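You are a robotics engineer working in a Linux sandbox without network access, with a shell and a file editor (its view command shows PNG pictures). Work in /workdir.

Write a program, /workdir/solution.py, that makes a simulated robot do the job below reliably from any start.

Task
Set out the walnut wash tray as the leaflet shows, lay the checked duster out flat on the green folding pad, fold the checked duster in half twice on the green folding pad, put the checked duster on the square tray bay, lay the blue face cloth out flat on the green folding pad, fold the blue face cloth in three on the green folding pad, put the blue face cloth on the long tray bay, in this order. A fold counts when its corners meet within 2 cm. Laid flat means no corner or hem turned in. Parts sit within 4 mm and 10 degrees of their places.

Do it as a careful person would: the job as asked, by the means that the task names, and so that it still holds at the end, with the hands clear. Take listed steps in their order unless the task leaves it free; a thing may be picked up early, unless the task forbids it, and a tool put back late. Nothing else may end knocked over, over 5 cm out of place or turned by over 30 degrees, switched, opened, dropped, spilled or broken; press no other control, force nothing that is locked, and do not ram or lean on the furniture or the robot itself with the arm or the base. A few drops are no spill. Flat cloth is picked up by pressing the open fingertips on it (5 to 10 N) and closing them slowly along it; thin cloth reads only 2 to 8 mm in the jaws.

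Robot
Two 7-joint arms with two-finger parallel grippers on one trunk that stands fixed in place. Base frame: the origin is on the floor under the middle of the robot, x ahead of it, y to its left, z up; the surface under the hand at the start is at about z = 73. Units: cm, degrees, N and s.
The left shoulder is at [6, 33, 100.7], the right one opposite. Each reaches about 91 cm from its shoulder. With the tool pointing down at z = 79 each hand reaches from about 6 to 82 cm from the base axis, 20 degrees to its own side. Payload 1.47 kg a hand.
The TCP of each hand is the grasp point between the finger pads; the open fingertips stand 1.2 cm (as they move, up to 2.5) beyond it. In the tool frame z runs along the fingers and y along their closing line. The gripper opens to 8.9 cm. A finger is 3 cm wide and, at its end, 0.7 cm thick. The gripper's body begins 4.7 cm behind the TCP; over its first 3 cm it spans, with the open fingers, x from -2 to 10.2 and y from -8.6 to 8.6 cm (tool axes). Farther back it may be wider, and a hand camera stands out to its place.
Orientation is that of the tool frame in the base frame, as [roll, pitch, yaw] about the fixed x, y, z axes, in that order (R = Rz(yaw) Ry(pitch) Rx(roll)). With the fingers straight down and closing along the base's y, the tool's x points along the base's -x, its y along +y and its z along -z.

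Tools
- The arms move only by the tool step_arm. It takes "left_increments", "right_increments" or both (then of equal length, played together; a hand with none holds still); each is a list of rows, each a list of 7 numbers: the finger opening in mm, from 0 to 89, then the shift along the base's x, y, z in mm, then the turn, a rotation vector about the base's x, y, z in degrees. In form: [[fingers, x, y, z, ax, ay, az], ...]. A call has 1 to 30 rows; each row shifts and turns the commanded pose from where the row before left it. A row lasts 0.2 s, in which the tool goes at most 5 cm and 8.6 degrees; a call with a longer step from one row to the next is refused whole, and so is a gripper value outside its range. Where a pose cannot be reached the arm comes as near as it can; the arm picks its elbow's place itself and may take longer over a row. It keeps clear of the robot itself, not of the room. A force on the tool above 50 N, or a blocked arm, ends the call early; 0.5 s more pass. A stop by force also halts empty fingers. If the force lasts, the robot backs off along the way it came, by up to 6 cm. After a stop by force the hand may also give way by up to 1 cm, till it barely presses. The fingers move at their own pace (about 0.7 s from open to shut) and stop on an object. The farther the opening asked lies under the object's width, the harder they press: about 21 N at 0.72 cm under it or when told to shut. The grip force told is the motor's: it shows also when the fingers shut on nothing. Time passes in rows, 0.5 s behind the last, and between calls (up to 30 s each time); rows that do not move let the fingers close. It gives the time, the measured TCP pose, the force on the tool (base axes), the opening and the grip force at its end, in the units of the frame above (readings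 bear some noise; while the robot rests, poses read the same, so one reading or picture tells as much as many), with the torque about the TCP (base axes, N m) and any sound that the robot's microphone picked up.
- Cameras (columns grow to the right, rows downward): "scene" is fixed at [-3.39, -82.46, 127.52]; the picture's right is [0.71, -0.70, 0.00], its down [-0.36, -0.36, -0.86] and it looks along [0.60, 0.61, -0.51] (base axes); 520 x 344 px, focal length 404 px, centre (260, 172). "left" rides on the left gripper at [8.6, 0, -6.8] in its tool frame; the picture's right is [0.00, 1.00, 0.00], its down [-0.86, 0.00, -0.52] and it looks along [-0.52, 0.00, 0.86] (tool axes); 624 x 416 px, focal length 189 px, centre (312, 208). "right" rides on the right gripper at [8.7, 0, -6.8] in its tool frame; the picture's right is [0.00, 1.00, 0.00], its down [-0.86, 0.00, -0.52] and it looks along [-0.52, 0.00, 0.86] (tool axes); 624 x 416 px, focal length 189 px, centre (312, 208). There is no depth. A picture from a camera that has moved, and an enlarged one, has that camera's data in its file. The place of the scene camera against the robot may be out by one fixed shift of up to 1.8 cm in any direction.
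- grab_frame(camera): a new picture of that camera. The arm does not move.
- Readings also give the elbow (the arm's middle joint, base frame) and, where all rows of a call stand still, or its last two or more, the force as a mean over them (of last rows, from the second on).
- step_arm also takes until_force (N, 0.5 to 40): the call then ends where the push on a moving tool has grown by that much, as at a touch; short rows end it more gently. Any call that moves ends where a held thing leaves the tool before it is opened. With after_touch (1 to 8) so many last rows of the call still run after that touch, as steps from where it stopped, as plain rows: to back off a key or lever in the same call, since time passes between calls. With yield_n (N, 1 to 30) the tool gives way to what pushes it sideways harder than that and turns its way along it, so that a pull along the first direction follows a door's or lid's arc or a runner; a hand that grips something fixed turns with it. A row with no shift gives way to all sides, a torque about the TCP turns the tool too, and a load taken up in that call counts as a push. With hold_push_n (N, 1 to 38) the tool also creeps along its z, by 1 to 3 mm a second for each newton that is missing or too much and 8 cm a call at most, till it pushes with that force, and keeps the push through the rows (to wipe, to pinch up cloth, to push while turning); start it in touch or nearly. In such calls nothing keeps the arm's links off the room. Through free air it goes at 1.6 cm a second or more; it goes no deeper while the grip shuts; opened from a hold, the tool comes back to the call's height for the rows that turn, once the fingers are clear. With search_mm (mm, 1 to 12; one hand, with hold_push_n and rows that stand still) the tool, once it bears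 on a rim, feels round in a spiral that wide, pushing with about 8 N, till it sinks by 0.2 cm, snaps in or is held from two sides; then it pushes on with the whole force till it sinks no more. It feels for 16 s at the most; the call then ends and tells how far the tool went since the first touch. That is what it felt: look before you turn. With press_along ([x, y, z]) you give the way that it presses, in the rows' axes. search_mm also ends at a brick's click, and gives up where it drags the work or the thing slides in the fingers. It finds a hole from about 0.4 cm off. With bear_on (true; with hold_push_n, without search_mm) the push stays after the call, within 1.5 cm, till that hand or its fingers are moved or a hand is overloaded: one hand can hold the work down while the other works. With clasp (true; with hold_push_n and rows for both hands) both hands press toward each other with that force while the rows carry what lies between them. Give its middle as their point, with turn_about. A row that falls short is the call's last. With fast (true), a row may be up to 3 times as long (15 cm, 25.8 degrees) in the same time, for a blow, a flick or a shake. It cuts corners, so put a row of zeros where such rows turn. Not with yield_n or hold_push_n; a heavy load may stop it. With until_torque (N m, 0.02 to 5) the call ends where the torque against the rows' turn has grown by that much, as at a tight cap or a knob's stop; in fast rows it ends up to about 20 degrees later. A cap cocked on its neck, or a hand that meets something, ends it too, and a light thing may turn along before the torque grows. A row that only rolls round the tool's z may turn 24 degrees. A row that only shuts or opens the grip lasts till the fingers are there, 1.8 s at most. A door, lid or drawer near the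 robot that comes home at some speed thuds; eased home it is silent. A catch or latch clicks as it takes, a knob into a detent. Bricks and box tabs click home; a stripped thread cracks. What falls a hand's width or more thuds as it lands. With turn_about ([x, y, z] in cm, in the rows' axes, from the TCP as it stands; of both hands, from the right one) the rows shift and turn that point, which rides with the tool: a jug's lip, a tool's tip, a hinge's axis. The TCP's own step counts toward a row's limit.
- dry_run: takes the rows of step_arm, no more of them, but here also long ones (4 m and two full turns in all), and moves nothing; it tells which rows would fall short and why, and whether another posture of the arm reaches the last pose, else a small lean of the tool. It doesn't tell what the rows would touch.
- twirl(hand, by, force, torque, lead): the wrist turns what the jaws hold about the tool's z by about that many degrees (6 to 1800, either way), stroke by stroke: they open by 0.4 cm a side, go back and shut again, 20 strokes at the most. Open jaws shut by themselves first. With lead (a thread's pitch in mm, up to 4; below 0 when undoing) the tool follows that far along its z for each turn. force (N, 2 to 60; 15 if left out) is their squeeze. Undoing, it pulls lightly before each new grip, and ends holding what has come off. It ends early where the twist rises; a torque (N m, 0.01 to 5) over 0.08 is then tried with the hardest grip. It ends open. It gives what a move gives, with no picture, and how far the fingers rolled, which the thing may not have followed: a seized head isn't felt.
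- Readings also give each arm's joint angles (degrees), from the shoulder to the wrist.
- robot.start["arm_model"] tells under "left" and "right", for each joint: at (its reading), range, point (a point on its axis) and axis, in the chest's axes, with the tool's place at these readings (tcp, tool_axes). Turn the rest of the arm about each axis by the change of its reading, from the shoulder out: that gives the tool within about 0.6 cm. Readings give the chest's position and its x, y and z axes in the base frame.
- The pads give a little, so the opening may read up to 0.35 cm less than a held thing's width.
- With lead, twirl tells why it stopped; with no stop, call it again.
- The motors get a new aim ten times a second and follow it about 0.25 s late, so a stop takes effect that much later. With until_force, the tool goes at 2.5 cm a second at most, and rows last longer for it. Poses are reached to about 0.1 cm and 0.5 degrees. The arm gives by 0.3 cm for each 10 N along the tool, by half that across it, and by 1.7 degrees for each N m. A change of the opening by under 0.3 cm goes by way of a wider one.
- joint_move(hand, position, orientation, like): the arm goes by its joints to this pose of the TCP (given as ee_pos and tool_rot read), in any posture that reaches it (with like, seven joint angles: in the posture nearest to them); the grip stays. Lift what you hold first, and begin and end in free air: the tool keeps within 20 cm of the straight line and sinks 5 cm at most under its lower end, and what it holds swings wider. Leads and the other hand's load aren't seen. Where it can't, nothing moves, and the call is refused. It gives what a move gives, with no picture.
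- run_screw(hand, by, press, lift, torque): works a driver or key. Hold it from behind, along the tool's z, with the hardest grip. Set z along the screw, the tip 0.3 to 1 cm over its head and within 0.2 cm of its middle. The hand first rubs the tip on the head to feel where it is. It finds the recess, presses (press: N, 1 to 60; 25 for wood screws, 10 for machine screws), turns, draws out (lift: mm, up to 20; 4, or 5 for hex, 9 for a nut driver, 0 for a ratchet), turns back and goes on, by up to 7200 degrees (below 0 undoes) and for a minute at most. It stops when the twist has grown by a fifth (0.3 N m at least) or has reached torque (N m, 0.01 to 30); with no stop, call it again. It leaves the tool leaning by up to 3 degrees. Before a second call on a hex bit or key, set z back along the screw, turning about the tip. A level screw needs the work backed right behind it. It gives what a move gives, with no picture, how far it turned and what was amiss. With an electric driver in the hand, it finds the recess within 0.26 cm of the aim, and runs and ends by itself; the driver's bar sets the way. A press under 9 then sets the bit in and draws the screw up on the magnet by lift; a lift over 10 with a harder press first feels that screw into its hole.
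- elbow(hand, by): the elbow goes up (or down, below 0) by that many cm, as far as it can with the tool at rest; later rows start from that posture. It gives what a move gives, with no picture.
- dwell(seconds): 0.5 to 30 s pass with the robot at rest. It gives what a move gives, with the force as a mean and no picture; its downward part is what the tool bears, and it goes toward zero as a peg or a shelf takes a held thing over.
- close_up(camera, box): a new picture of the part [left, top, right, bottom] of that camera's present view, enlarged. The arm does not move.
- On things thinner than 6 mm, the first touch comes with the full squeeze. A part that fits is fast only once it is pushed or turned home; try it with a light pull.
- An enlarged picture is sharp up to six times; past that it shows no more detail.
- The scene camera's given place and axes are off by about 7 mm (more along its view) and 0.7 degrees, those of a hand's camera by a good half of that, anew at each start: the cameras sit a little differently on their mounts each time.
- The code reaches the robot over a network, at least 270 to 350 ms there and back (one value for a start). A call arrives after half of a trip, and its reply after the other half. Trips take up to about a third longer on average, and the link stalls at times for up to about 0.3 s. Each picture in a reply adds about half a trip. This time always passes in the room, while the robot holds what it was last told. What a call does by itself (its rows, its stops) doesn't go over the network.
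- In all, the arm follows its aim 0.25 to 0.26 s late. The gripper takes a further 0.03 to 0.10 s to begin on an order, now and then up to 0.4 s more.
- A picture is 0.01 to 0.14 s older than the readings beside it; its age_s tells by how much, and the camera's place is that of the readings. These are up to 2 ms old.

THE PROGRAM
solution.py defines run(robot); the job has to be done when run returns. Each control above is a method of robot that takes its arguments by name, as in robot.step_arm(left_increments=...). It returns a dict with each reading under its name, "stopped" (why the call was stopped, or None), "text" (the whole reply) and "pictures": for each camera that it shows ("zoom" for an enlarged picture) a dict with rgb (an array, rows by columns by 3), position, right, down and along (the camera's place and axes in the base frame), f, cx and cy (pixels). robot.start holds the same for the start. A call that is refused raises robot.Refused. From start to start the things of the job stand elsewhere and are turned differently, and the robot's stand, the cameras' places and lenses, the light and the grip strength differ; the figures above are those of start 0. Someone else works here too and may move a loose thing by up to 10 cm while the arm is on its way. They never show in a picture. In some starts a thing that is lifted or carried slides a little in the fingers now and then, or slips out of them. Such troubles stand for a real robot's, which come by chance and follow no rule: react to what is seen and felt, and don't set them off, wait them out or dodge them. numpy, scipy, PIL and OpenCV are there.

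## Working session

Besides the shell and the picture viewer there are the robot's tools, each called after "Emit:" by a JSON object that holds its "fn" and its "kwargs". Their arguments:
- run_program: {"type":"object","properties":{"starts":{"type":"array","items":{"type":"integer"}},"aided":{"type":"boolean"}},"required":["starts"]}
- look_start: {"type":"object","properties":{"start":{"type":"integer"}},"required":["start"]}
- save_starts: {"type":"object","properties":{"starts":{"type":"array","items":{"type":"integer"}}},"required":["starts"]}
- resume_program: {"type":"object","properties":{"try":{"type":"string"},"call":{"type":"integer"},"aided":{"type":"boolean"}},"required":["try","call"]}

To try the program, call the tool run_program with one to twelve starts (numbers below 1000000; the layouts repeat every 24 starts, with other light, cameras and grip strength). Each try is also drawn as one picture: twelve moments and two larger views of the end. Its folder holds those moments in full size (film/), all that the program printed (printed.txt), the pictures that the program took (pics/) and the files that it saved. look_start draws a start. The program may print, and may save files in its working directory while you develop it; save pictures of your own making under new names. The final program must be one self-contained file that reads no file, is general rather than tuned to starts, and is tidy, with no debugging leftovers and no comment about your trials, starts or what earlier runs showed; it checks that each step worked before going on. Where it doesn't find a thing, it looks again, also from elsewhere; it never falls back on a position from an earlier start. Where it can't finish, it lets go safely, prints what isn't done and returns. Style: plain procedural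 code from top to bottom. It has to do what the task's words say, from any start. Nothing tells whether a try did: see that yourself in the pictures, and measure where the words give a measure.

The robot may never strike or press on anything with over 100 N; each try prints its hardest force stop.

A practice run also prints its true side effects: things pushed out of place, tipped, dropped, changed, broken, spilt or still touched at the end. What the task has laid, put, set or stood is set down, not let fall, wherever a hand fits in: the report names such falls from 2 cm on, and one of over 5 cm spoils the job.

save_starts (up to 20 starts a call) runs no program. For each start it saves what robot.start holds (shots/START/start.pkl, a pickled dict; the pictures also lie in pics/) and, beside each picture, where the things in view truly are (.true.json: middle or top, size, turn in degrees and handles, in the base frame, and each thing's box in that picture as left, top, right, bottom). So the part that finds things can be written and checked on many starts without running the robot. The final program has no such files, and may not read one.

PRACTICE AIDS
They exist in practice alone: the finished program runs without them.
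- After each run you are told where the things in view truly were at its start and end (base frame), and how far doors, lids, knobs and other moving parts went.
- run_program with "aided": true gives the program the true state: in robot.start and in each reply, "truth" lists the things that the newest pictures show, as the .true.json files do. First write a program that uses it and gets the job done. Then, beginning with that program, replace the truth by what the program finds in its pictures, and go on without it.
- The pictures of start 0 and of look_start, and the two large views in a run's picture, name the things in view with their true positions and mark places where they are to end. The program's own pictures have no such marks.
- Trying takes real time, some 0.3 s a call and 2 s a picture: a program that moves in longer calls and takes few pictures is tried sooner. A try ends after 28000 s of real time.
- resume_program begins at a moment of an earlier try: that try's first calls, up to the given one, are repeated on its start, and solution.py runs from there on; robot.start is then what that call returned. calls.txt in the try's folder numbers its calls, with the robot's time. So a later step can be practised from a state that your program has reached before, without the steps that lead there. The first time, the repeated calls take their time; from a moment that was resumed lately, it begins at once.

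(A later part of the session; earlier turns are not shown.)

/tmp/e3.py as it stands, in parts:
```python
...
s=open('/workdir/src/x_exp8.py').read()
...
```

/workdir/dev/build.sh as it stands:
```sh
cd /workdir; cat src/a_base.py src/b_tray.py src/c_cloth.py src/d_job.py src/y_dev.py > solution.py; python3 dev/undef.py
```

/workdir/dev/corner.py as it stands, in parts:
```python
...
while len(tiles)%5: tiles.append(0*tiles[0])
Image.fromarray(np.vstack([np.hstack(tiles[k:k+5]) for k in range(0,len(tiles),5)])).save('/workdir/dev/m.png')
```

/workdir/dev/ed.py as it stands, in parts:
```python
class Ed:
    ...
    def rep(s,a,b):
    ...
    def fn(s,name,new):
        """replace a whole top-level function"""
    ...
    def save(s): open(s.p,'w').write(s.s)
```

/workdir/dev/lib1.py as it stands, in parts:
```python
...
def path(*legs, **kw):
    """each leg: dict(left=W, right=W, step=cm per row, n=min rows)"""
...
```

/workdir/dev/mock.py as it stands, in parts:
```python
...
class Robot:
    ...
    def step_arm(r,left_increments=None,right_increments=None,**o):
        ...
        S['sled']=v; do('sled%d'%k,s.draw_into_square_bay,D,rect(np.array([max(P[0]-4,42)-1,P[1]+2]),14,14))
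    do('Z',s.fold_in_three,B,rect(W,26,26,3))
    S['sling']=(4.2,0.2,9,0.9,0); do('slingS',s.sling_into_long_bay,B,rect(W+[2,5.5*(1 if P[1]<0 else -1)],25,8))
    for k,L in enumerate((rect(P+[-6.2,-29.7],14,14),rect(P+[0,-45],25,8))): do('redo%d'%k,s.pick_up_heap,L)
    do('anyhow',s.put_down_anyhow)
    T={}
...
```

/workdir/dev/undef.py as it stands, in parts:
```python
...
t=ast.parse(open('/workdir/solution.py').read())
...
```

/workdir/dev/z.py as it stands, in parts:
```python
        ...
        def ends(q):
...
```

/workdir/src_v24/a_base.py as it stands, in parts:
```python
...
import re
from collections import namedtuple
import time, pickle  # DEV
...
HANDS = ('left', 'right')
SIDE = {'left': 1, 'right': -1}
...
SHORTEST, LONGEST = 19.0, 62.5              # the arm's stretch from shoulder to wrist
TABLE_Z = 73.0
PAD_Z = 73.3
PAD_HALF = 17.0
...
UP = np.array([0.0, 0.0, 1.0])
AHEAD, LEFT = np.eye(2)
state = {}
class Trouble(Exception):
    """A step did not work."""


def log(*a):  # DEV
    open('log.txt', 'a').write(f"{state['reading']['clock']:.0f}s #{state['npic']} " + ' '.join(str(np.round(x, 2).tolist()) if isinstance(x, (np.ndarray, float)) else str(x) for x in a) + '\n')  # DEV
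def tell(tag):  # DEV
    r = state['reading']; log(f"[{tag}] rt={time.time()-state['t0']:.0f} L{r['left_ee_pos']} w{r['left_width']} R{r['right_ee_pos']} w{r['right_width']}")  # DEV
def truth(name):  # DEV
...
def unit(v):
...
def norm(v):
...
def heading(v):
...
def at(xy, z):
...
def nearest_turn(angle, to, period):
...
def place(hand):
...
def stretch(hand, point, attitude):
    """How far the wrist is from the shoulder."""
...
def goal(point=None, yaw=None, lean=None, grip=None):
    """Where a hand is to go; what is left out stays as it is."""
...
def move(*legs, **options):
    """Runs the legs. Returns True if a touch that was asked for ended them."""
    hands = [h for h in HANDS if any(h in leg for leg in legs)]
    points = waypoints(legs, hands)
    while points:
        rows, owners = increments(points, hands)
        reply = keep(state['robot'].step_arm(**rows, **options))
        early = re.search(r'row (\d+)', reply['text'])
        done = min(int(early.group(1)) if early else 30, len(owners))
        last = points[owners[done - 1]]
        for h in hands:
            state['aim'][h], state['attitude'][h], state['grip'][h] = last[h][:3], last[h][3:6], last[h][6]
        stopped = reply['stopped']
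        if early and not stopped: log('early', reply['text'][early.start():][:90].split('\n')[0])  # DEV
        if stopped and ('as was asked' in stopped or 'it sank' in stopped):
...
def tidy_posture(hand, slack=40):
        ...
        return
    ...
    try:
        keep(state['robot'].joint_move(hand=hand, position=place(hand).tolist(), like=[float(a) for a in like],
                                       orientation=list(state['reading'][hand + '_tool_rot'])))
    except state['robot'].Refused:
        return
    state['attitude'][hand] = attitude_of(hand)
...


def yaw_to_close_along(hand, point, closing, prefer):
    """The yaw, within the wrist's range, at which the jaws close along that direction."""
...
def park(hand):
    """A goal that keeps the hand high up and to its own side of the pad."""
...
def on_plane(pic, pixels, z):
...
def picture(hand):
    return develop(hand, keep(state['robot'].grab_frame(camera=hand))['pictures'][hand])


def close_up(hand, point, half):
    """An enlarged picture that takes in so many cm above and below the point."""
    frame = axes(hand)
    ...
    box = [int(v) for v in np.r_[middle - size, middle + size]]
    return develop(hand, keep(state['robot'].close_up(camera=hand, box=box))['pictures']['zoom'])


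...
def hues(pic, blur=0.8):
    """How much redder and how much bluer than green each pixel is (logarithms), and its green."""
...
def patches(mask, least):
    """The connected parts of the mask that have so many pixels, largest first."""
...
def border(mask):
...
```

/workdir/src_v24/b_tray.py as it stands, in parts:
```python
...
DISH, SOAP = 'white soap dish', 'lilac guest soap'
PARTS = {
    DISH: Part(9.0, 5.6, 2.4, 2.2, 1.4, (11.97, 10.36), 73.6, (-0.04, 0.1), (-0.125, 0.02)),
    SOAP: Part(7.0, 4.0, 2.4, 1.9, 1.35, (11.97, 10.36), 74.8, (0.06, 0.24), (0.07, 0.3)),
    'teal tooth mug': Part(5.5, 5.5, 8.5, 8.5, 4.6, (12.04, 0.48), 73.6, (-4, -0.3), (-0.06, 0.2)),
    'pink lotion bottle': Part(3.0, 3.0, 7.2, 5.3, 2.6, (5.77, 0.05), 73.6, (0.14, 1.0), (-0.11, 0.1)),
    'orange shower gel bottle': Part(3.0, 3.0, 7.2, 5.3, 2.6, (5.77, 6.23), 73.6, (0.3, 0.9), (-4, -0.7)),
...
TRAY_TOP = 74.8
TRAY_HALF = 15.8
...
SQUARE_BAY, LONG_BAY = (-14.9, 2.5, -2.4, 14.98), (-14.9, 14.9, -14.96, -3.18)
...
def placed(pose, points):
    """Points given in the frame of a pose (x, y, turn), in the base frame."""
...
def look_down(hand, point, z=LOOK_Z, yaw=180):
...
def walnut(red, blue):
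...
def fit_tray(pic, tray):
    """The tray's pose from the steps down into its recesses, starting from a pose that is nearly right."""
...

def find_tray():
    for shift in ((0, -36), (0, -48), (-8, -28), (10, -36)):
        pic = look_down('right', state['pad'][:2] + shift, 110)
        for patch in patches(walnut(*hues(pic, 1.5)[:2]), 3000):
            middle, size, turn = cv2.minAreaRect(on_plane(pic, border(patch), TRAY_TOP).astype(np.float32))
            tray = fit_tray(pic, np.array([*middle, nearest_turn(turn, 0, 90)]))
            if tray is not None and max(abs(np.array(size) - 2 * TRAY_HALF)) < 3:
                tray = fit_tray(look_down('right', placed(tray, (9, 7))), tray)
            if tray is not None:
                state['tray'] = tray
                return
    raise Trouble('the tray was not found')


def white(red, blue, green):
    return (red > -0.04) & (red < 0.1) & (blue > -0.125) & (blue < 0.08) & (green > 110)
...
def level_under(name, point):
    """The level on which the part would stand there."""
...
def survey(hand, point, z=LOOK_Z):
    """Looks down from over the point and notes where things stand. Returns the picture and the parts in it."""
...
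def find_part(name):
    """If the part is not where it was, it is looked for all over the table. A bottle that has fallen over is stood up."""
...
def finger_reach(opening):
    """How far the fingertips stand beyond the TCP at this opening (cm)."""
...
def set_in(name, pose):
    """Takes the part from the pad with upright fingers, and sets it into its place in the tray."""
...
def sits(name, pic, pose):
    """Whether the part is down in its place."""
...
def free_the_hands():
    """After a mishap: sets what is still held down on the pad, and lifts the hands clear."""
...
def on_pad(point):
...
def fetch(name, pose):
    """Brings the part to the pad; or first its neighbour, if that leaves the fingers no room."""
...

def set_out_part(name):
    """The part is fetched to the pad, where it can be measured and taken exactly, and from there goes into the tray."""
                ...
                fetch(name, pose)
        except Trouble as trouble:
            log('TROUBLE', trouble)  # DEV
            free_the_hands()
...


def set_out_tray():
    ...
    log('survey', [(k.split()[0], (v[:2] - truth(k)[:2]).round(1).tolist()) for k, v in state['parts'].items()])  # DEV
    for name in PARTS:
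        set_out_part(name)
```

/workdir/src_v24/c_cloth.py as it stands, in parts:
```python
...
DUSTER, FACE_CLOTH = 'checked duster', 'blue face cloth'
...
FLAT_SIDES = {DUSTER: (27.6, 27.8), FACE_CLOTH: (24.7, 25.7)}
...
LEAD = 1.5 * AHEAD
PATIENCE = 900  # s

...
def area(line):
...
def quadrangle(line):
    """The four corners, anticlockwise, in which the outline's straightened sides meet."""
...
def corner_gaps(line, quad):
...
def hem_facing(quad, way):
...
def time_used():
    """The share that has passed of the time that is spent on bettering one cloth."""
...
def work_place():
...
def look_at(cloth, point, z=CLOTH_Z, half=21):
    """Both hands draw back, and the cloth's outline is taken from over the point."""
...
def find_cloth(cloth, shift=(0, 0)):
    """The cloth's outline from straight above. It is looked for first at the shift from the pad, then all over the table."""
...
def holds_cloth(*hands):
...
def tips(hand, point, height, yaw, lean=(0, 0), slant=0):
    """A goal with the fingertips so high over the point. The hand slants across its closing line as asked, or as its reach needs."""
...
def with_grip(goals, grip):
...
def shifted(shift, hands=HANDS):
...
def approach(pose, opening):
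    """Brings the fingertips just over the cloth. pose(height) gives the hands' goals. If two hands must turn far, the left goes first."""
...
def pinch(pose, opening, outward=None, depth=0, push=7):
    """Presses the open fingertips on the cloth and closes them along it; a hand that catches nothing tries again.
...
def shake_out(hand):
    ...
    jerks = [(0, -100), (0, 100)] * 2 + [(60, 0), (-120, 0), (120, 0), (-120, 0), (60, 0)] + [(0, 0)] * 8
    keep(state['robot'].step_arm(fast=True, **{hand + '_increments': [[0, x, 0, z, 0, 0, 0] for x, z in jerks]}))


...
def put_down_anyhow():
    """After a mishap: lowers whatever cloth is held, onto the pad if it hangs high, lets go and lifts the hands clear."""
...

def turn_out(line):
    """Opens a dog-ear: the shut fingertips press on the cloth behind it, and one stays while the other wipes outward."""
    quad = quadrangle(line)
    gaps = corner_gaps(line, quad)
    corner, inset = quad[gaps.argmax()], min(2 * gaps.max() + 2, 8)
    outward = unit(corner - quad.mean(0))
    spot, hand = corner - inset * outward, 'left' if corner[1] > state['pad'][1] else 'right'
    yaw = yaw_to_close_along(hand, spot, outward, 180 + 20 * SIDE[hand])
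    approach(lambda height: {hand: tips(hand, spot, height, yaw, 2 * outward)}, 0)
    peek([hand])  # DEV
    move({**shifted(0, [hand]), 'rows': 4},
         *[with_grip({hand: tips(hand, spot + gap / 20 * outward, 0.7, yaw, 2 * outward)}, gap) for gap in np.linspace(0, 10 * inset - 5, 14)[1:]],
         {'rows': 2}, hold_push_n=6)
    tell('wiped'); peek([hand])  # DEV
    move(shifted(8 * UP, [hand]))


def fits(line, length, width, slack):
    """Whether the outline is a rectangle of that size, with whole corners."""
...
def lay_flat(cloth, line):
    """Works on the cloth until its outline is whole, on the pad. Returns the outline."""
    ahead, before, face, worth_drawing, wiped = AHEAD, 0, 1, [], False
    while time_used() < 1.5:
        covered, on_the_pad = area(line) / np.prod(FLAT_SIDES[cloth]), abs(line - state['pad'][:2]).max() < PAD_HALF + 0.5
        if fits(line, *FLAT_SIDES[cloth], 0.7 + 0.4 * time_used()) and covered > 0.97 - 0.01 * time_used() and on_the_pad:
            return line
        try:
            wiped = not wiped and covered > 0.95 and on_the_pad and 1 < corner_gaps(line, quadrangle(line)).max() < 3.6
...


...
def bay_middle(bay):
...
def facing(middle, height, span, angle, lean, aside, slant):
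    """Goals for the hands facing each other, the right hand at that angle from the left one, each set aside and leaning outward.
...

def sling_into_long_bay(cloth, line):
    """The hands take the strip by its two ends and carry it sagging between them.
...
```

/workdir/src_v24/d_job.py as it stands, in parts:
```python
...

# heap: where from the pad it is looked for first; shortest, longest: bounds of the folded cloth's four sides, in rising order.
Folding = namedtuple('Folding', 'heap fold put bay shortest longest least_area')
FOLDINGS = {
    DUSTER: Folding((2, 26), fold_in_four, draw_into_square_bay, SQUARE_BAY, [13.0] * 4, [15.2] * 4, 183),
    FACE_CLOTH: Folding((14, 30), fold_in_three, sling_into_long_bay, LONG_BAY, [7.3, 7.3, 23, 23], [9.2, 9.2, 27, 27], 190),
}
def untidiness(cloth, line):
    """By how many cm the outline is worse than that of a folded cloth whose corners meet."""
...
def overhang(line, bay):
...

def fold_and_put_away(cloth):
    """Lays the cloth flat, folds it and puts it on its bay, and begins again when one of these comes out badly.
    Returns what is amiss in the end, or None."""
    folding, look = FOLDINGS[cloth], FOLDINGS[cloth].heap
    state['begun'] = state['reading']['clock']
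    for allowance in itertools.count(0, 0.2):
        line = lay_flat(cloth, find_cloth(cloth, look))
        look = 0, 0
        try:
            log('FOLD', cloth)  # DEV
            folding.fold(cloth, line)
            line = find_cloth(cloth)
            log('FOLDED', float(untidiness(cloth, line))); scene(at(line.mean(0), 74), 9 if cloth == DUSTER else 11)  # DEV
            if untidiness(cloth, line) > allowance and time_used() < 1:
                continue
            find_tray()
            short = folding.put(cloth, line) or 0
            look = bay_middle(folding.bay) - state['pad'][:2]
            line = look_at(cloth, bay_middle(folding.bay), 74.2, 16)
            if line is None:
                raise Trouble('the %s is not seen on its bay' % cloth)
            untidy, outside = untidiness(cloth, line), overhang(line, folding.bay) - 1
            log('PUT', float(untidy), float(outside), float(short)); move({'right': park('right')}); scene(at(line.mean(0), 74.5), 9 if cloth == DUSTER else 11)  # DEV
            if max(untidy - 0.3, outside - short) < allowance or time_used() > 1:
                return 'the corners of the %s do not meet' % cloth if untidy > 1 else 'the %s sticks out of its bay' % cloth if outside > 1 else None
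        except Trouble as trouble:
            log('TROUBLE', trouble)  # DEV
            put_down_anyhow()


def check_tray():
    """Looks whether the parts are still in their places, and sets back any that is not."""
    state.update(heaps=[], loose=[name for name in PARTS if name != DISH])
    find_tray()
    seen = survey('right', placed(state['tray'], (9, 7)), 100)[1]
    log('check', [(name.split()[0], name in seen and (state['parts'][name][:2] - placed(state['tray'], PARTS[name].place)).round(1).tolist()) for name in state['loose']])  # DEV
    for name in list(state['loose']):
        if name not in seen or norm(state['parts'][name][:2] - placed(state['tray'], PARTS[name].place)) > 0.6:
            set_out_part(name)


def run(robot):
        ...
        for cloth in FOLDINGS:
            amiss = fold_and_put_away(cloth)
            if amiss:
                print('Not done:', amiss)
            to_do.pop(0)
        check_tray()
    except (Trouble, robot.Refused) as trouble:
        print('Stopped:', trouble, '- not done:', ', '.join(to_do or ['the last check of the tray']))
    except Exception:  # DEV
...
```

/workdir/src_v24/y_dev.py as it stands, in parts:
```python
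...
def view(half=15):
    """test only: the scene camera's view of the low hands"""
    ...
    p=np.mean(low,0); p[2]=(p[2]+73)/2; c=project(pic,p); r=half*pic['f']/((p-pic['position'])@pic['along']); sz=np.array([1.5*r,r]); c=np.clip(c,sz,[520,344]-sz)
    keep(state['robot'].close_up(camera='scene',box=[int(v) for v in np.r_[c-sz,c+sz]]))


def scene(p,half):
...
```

View /workdir/runs/026_start250/film.png

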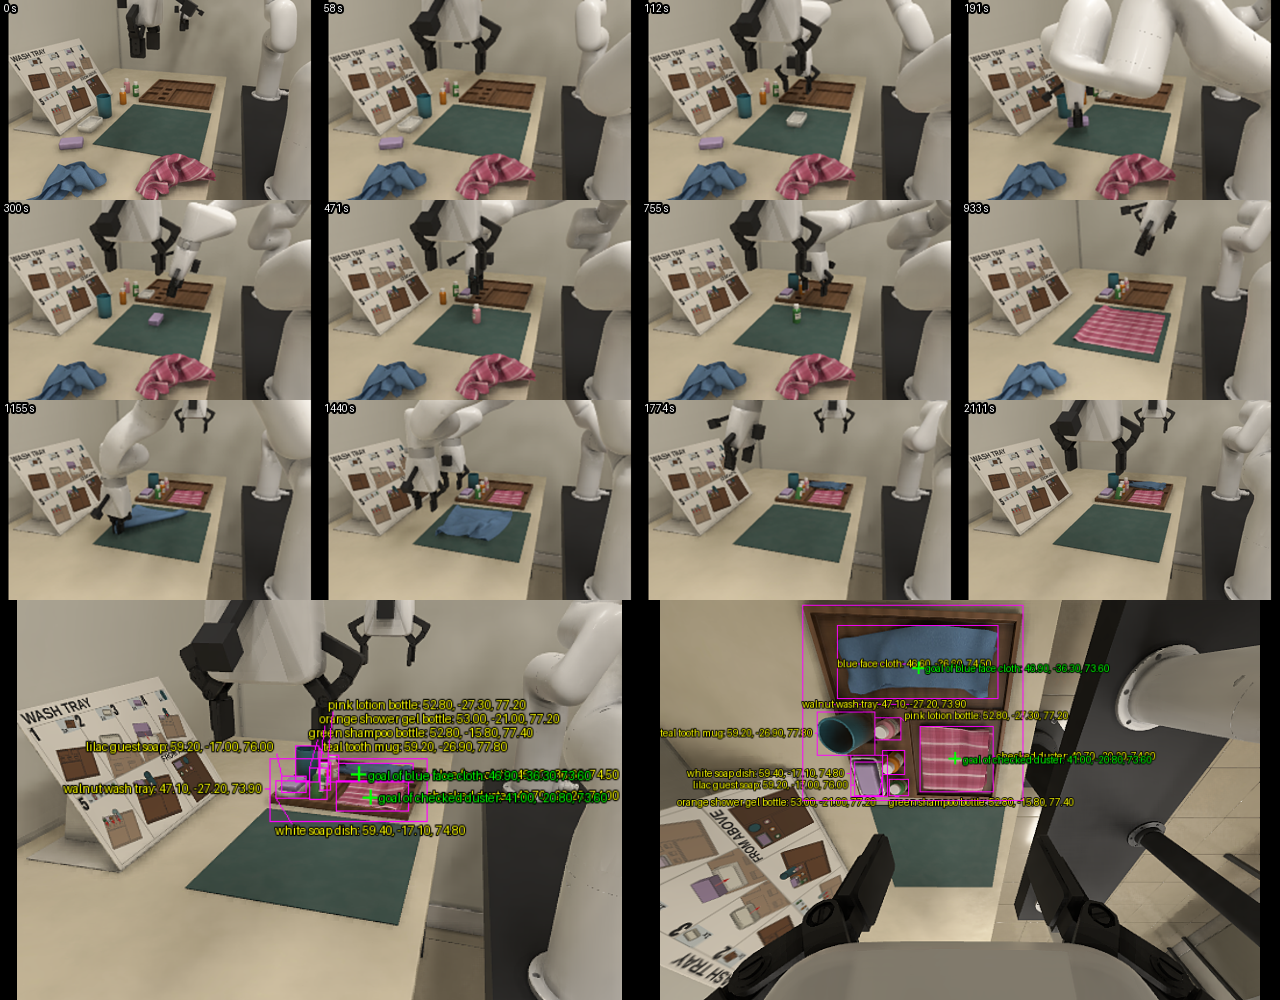

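```bash
cd /workdir; cat > /tmp/e1.py <<'E'
import sys; sys.path.insert(0,'/workdir/dev')
from ed import Ed
a=Ed('a_base.py')
a.rep('''    """A step did not work."""

''','''    """A step did not work."""


MISHAPS = Trouble, ValueError, IndexError   # the last two come from pictures that make no sense

''')
a.rep('''def log(*a):  # DEV
''','''def log(*a):  # DEV
    if a[0] == 'TROUBLE' and not isinstance(a[1], Trouble): import traceback; a = (*a, 'BUG', traceback.format_exc()[-700:].replace('\\n', '|'))  # DEV
''')
a.fn('keep','''
def keep(reply):  # DEV
    state['replies'].append({k: v for k, v in reply.items() if k != 'pictures'})  # DEV
    state.setdefault('truth', {}).update({t['name']: t for t in reply.get('truth') or []})  # DEV
    state['npic'] += len(reply.get('pictures') or {})  # DEV
def call(control, **arguments):
    """Calls one of the robot's controls and keeps its readings."""
    try:
        reply = getattr(state['robot'], control)(**arguments)
    except state['robot'].Refused as refusal:
        raise Trouble(str(refusal))
    if 'left_ee_pos' in reply:
        state['reading'] = reply
    keep(reply)  # DEV
    return reply
''')
a.rep("reply = keep(state['robot'].step_arm(**rows, **options))","reply = call('step_arm', **rows, **options)")
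a.rep('''        keep(state['robot'].joint_move(hand=hand, position=place(hand).tolist(), like=[float(a) for a in like],
                                       orientation=list(state['reading'][hand + '_tool_rot'])))
    except state['robot'].Refused:
''','''        call('joint_move', hand=hand, position=place(hand).tolist(), like=[float(a) for a in like],
             orientation=list(state['reading'][hand + '_tool_rot']))
    except Trouble:
''')
a.rep("keep(state['robot'].grab_frame(camera=hand))","call('grab_frame', camera=hand)")
a.rep("keep(state['robot'].close_up(camera=hand, box=box))","call('close_up', camera=hand, box=box)")
a.rep("from collections import namedtuple","from collections import Counter, namedtuple")
a.save()

b=Ed('b_tray.py')
b.fn('find_tray','''
def find_tray():
    """Notes the tray's pose. Where cloth breaks up its outline, the fit starts from the pose last seen."""
    for shift in ((0, -36), (0, -48), (-8, -28), (10, -36)):
        pic = look_down('right', state['pad'][:2] + shift, 110)
        boxes = [cv2.minAreaRect(on_plane(pic, border(patch), TRAY_TOP).astype(np.float32)) for patch in patches(walnut(*hues(pic, 1.5)[:2]), 3000)]
        guesses = [np.array([*middle, nearest_turn(turn, 0, 90)]) for middle, _, turn in boxes]
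        for guess in guesses + ([state['tray']] if 'tray' in state else []):
            tray = fit_tray(pic, guess)
            if tray is not None:
                closer = fit_tray(look_down('right', placed(tray, (9, 7))), tray)
                state['tray'] = tray if closer is None else closer
                return
    raise Trouble('the tray was not found')
''')
b.fn('set_out_part','''
def set_out_parts():
    """Each loose part is fetched to the pad, where it can be measured and taken exactly, and from there goes into the tray.
    The bottles share the leaflet's last step, so one that cannot be fetched waits till the others are out of its way."""
    tries = Counter()
    while state['loose']:
        name = state['loose'][0]
        tries[name] += 1
        if tries[name] > 14:
            raise Trouble('the %s is not in its place' % name)
        try:
            pic, pose = find_part(name)
            if level_under(name, pose[:2]) > PAD_Z and sits(name, pic, pose):
                state['loose'].remove(name)
            elif on_pad(pose):
                set_in(name, pose)
            else:
                fetch(name, pose)
        except MISHAPS as trouble:
            log('TROUBLE', trouble)  # DEV
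            free_the_hands()
            if 'bottle' in name and not (name in state['parts'] and on_pad(state['parts'][name])):
                state['loose'].append(state['loose'].pop(0))
''')
b.rep('''    for name in PARTS:
        set_out_part(name)''','''    set_out_parts()''')
b.save()

c=Ed('c_cloth.py')
c.rep("PATIENCE = 900  # s","PATIENCE = 1200  # s")
c.rep("keep(state['robot'].step_arm(fast=True, **{hand + '_increments': [[0, x, 0, z, 0, 0, 0] for x, z in jerks]}))","call('step_arm', fast=True, **{hand + '_increments': [[0, x, 0, z, 0, 0, 0] for x, z in jerks]})")
c.fn('turn_out','''
def turn_out(line):
    """Opens a dog-ear: the shut fingertips press on the cloth behind it, and one stays while the other wipes outward."""
    quad = quadrangle(line)
    gaps = corner_gaps(line, quad)
    corner, inset = quad[gaps.argmax()], min(2 * gaps.max() + 3, 8.3)
    outward = unit(corner - quad.mean(0))
    spot, hand = corner - inset * outward, 'left' if corner[1] > state['pad'][1] else 'right'
    yaw = yaw_to_close_along(hand, spot, outward, 180 + 20 * SIDE[hand])
    approach(lambda height: {hand: tips(hand, spot, height, yaw)}, 0)
    wipe = [with_grip({hand: tips(hand, spot + gap / 20 * outward, 0.7, yaw)}, gap) for gap in np.linspace(0, 10 * inset - 5, 18)[1:]]
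    move({**shifted(0, [hand]), 'rows': 4}, *wipe, {'rows': 2}, hold_push_n=8)
    move(shifted(8 * UP, [hand]))
''')
c.rep('''    while time_used() < 1.5:
        covered, on_the_pad = area(line) / np.prod(FLAT_SIDES[cloth]), abs(line - state['pad'][:2]).max() < PAD_HALF + 0.5
        if fits(line, *FLAT_SIDES[cloth], 0.7 + 0.4 * time_used()) and covered > 0.97 - 0.01 * time_used() and on_the_pad:
            return line
''','''    while time_used() < 1.6:
        covered, on_the_pad = area(line) / np.prod(FLAT_SIDES[cloth]), abs(line - state['pad'][:2]).max() < PAD_HALF + 0.5
        if fits(line, *FLAT_SIDES[cloth], 0.7 + 0.45 * time_used()) and covered > 0.97 - 0.012 * time_used() and on_the_pad:
            return line
        if time_used() > 1.2 and fits(line, *FLAT_SIDES[cloth], 2.2) and covered > 0.96 and on_the_pad:
            print('Not done: a corner of the %s stays turned in' % cloth)
            return line
''')
c.rep("        except Trouble as trouble:\n            log('TROUBLE', trouble)","        except MISHAPS as trouble:\n            log('TROUBLE', trouble)")
c.fn('sling_into_long_bay','''
def plan_sling(span):
    """The hands' middle, angle, leans and side-steps for laying the strip, which lands a little to their right, in the long bay.
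    If that is far for the left hand, it takes its end further left and stops as near as it can: the last value is by how much it stays short."""
    for short in np.arange(0, 20, 0.3):
        shift, aside = min(short, 1.3), {'left': np.clip(short - 1.3, 0, 2.2), 'right': 0}
        swing = short - shift - aside['left']
        end, turn = bay_middle(LONG_BAY) + [0.4 - shift, 1 + shift + swing / 2], state['tray'][2] - math.degrees(swing / span)
        lean = {'left': 7 + 4 * shift + 2 * swing, 'right': 15}
        point, yaw, tilt, _ = facing(end, 1.2, span, turn, lean, aside, 32)['left']
        if stretch('left', point, np.r_[yaw, tilt]) < LONGEST + 1.5:
            break
    log('short of the bay', short, tilt, aside['left'], swing)  # DEV
    return end, turn, lean, aside, swing


def nudge_tray(by):
    """The right hand's open fingers push the tray so far towards the pad."""
    side, z = placed(state['tray'], (2.5, -TRAY_HALF - 1.5)), TABLE_Z + 0.6 + finger_reach(8)
    move({'right': goal(at(side - LEFT, 90), 90 + state['tray'][2], (0, 0), 80)}, {'right': goal(at(side - LEFT, z + 3))})
    if not move({'right': goal(at(side - LEFT, z)), 'step': 0.5}, until_force=5):
        move({'right': goal(at(side + by * LEFT, z)), 'step': 0.3}, until_force=25)
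    tell('nudged')  # DEV
    move(shifted(at(-LEFT, 0), ['right']), shifted(at(-LEFT, 14), ['right']))
    find_tray()


def sling_into_long_bay(cloth, line):
    """The hands take the strip by its two ends and carry it sagging between them. Returns by how much the left one stays short of the bay."""
    edges, bite = {h: hem_facing(quadrangle(line), -SIDE[h] * AHEAD) for h in HANDS}, 5.4
    spots = [ends.mean(0) - bite * normal for ends, normal in edges.values()]
    middle, span, angle = np.mean(spots, 0), norm(spots[1] - spots[0]), heading(spots[1] - spots[0])
    sag, slack = 0.19 * span + 1.5, 0.88 * span
    gap = state['pad'][1] - PAD_HALF - state['tray'][1] - TRAY_HALF
    if plan_sling(span)[-1] > 0 and gap > 1:
        nudge_tray(min(gap - 0.3, 3))
    end, turn, lean, aside, swing = plan_sling(span)
    pinch(lambda height: facing(middle, height, span, angle, dict.fromkeys(HANDS, 0), aside, 0), 10 * bite + 14,
          {h: normal for h, (_, normal) in edges.items()}, 0.2, 10)

    def pose(part, height, apart):
        return facing(middle + part * (end - middle), height, apart, angle + part * (turn - angle),
                      {h: lean[h] + 2.5 * max(16 - min(apart, span), 0) for h in HANDS}, aside, 32 * part)

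    move({**pose(0, sag, slack), 'step': 1.2}, {**pose(0, 14 + sag, slack), 'step': 2.5})
    view(13); tell('lifted')  # DEV
    if not holds_cloth(*HANDS):
        raise Trouble('the %s was not caught' % cloth)
    move(*[{**pose(part, 14 + sag, slack), 'step': 2.5} for part in (0.3, 0.6, 0.8, 1)])
    move({**pose(1, sag + 1, slack), 'step': 2}, {**pose(1, 0.6 * sag + 1, 0.35 * slack + 0.65 * span), 'step': 1}, {**pose(1, 1.4, span + 0.5), 'step': 1})
    move({**with_grip(pose(1, 1.7, span + 5), 40), 'rows': 6, 'ease': True}, {**pose(1, 2.7, span + 8), 'step': 0.7}, {**pose(1, 5.5, span + 8), 'step': 2})
    move({'right': goal(place('right') + [0, -10, 16])})
    move({'left': goal(place('left') + [2, 12, 8])}, {'left': goal(at(work_place() - 6 * LEFT, 98), lean=(0, 0))}, {'left': park('left')})
    return swing
''')
c.save()

d=Ed('d_job.py')
d.rep('''# heap: where from the pad it is looked for first; shortest, longest: bounds of the folded cloth's four sides, in rising order.
Folding = namedtuple('Folding', 'heap fold put bay shortest longest least_area')''','''# heap: where from the pad it is looked for first; shortest, longest: bounds of the folded cloth's four sides,
# in rising order; rumpling: by how much its outline may be worse once it has been carried to its bay.
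Folding = namedtuple('Folding', 'heap fold put bay shortest longest least_area rumpling')''')
d.rep("[15.2] * 4, 183)","[15.2] * 4, 183, 0.3)")
d.rep("[7.3, 7.3, 23, 23], [9.2, 9.2, 27, 27], 190)","[7.3, 7.3, 22.6, 22.6], [9.2, 9.2, 27.6, 27.6], 190, 0.6)")
d.fn('fold_and_put_away','''
def fold_and_put_away(cloth):
    """Lays the cloth flat, folds it and puts it on its bay, and begins again when one of these comes out badly."""
    folding, look = FOLDINGS[cloth], FOLDINGS[cloth].heap
    state['begun'] = state['reading']['clock']
    for allowance in np.arange(0, 1.5, 0.15):
        line = lay_flat(cloth, find_cloth(cloth, look))
        look = 0, 0
        try:
            log('FOLD', cloth)  # DEV
            folding.fold(cloth, line)
            line = find_cloth(cloth)
            log('FOLDED', float(untidiness(cloth, line))); scene(at(line.mean(0), 74), 9 if cloth == DUSTER else 11)  # DEV
            if untidiness(cloth, line) > allowance and time_used() < 1.1:
                continue
            find_tray()
            short = folding.put(cloth, line) or 0
            look = bay_middle(folding.bay) - state['pad'][:2]
            line = look_at(cloth, bay_middle(folding.bay), 74.2, 16)
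            if line is None:
                raise Trouble('the %s is not seen on its bay' % cloth)
            untidy, outside = untidiness(cloth, line) - folding.rumpling, overhang(line, folding.bay) - 1.4
            log('PUT', float(untidy), float(outside), float(short)); move({'right': park('right')}); scene(at(line.mean(0), 74.5), 9 if cloth == DUSTER else 11)  # DEV
            if max(untidy, outside - short) < allowance or time_used() > 1.1:
                if untidy > 0.5:
                    print('Not done: the corners of the %s do not meet' % cloth)
                if outside > 1:
                    print('Not done: the %s sticks out of its bay' % cloth)
                return
        except MISHAPS as trouble:
            log('TROUBLE', trouble)  # DEV
            put_down_anyhow()
    raise Trouble('the %s could not be folded and put away' % cloth)
''')
d.fn('check_tray','''
def check_tray():
    """Looks whether the parts are still in their places, and sets back any that is not."""
    state.update(heaps=[], loose=[name for name in PARTS if name != DISH])
    find_tray()
    seen = survey('right', placed(state['tray'], (9, 7)), 100)[1]
    log('check', [(name.split()[0], name in seen and (state['parts'][name][:2] - placed(state['tray'], PARTS[name].place)).round(1).tolist()) for name in state['loose']])  # DEV
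    state['loose'] = [name for name in state['loose']
                      if name not in seen or norm(state['parts'][name][:2] - placed(state['tray'], PARTS[name].place)) > 0.6]
    set_out_parts()
''')
d.rep('''            amiss = fold_and_put_away(cloth)
            if amiss:
                print('Not done:', amiss)
''','''            fold_and_put_away(cloth)
''')
d.rep("    except (Trouble, robot.Refused) as trouble:\n","    except MISHAPS as trouble:\n        log('TROUBLE', trouble)  # DEV\n")
d.save()
y=Ed('y_dev.py')
y.s=y.s.replace("keep(state['robot'].close_up(camera='scene',box=[int(v) for v in np.r_[c-sz,c+sz]]))","call('close_up',camera='scene',box=[int(v) for v in np.r_[c-sz,c+sz]])")
y.save()
E
python3 /tmp/e1.py && sh dev/build.sh && grep -n "keep(" solution.py; sed -i "s/    do('Z',s.fold_in_three/    do('wipe',s.turn_out,rect(W,26,26,3)[25:-5])\n    def ft():\n        S['tray']=S['tray']+[0,2.9,0]; S['parts']={k:np.r_[S['tray'][:2]+v.place,90] for k,v in s.PARTS.items()}; r.pts=s.obstacles('tray'); s.move({'right':s.viewpoint(s.at(s.placed(S['tray'],(9,7)),96),0,180,15)})\n    s.find_tray=ft\n    do('Z',s.fold_in_three/" dev/mock.py; sed -i "s/    do('anyhow',s.put_down_anyhow)/    if P[1]<-10:\n        do('heap2',s.lay_from_heap,B,rect(P+[0,-42],25,8)); do('Z2',s.fold_in_three,B,rect(W,26,26,3))\n        for k in range(4):\n            L=rect(W,25,25,8); do('relay2%d'%k,s.lay_again,B,L,*s.hems(s.quadrangle(L))[k],(1,-1)[k\/\/2])\n    do('anyhow',s.put_down_anyhow)/" dev/mock.py; python3 dev/mock.py
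```

```text
undefined set()
unused ['peek'] dups []
89:def keep(reply):  # DEV
101:    keep(reply)  # DEV
133:    state.update(t0=time.time(), replies=[], npic=0); keep(robot.start)  # DEV
    short of the bay 9.9 [ -1.89006032 -61.29786026] 2.2 6.3999999999999995
    short of the bay 5.3999999999999995 [  8.38636823 -57.63392081] 2.2 1.8999999999999995
   Z hands=(0.8, [61.0, -16.0, 93.0], [183.0, 20.0, 1.0], [40.0, -17.0, 93.0], [183.0, 0.0, -0.0])
   slingS llean=60 lfar=63.4
   Z2 hands=(0.8, [61.0, -16.0, 93.0], [183.0, 20.0, 1.0], [40.0, -17.0, 93.0], [183.0, -0.0, 0.0])
    short of the bay 0.8999999999999999 [ 10.6 -56. ] 0.0 0.0
    short of the bay 0.8999999999999999 [ 10.6 -56. ] 0.0 0.0
   slingS lfar=63.7 llean=58
   slingS llean=57 lfar=63.2
   slingS llean=57
   Z hands=(2.1, [39.0, 13.0, 93.0], [183.0, -0.0, 0.0], [61.0, 10.0, 94.0], [183.0, 12.0, 1.0])
```

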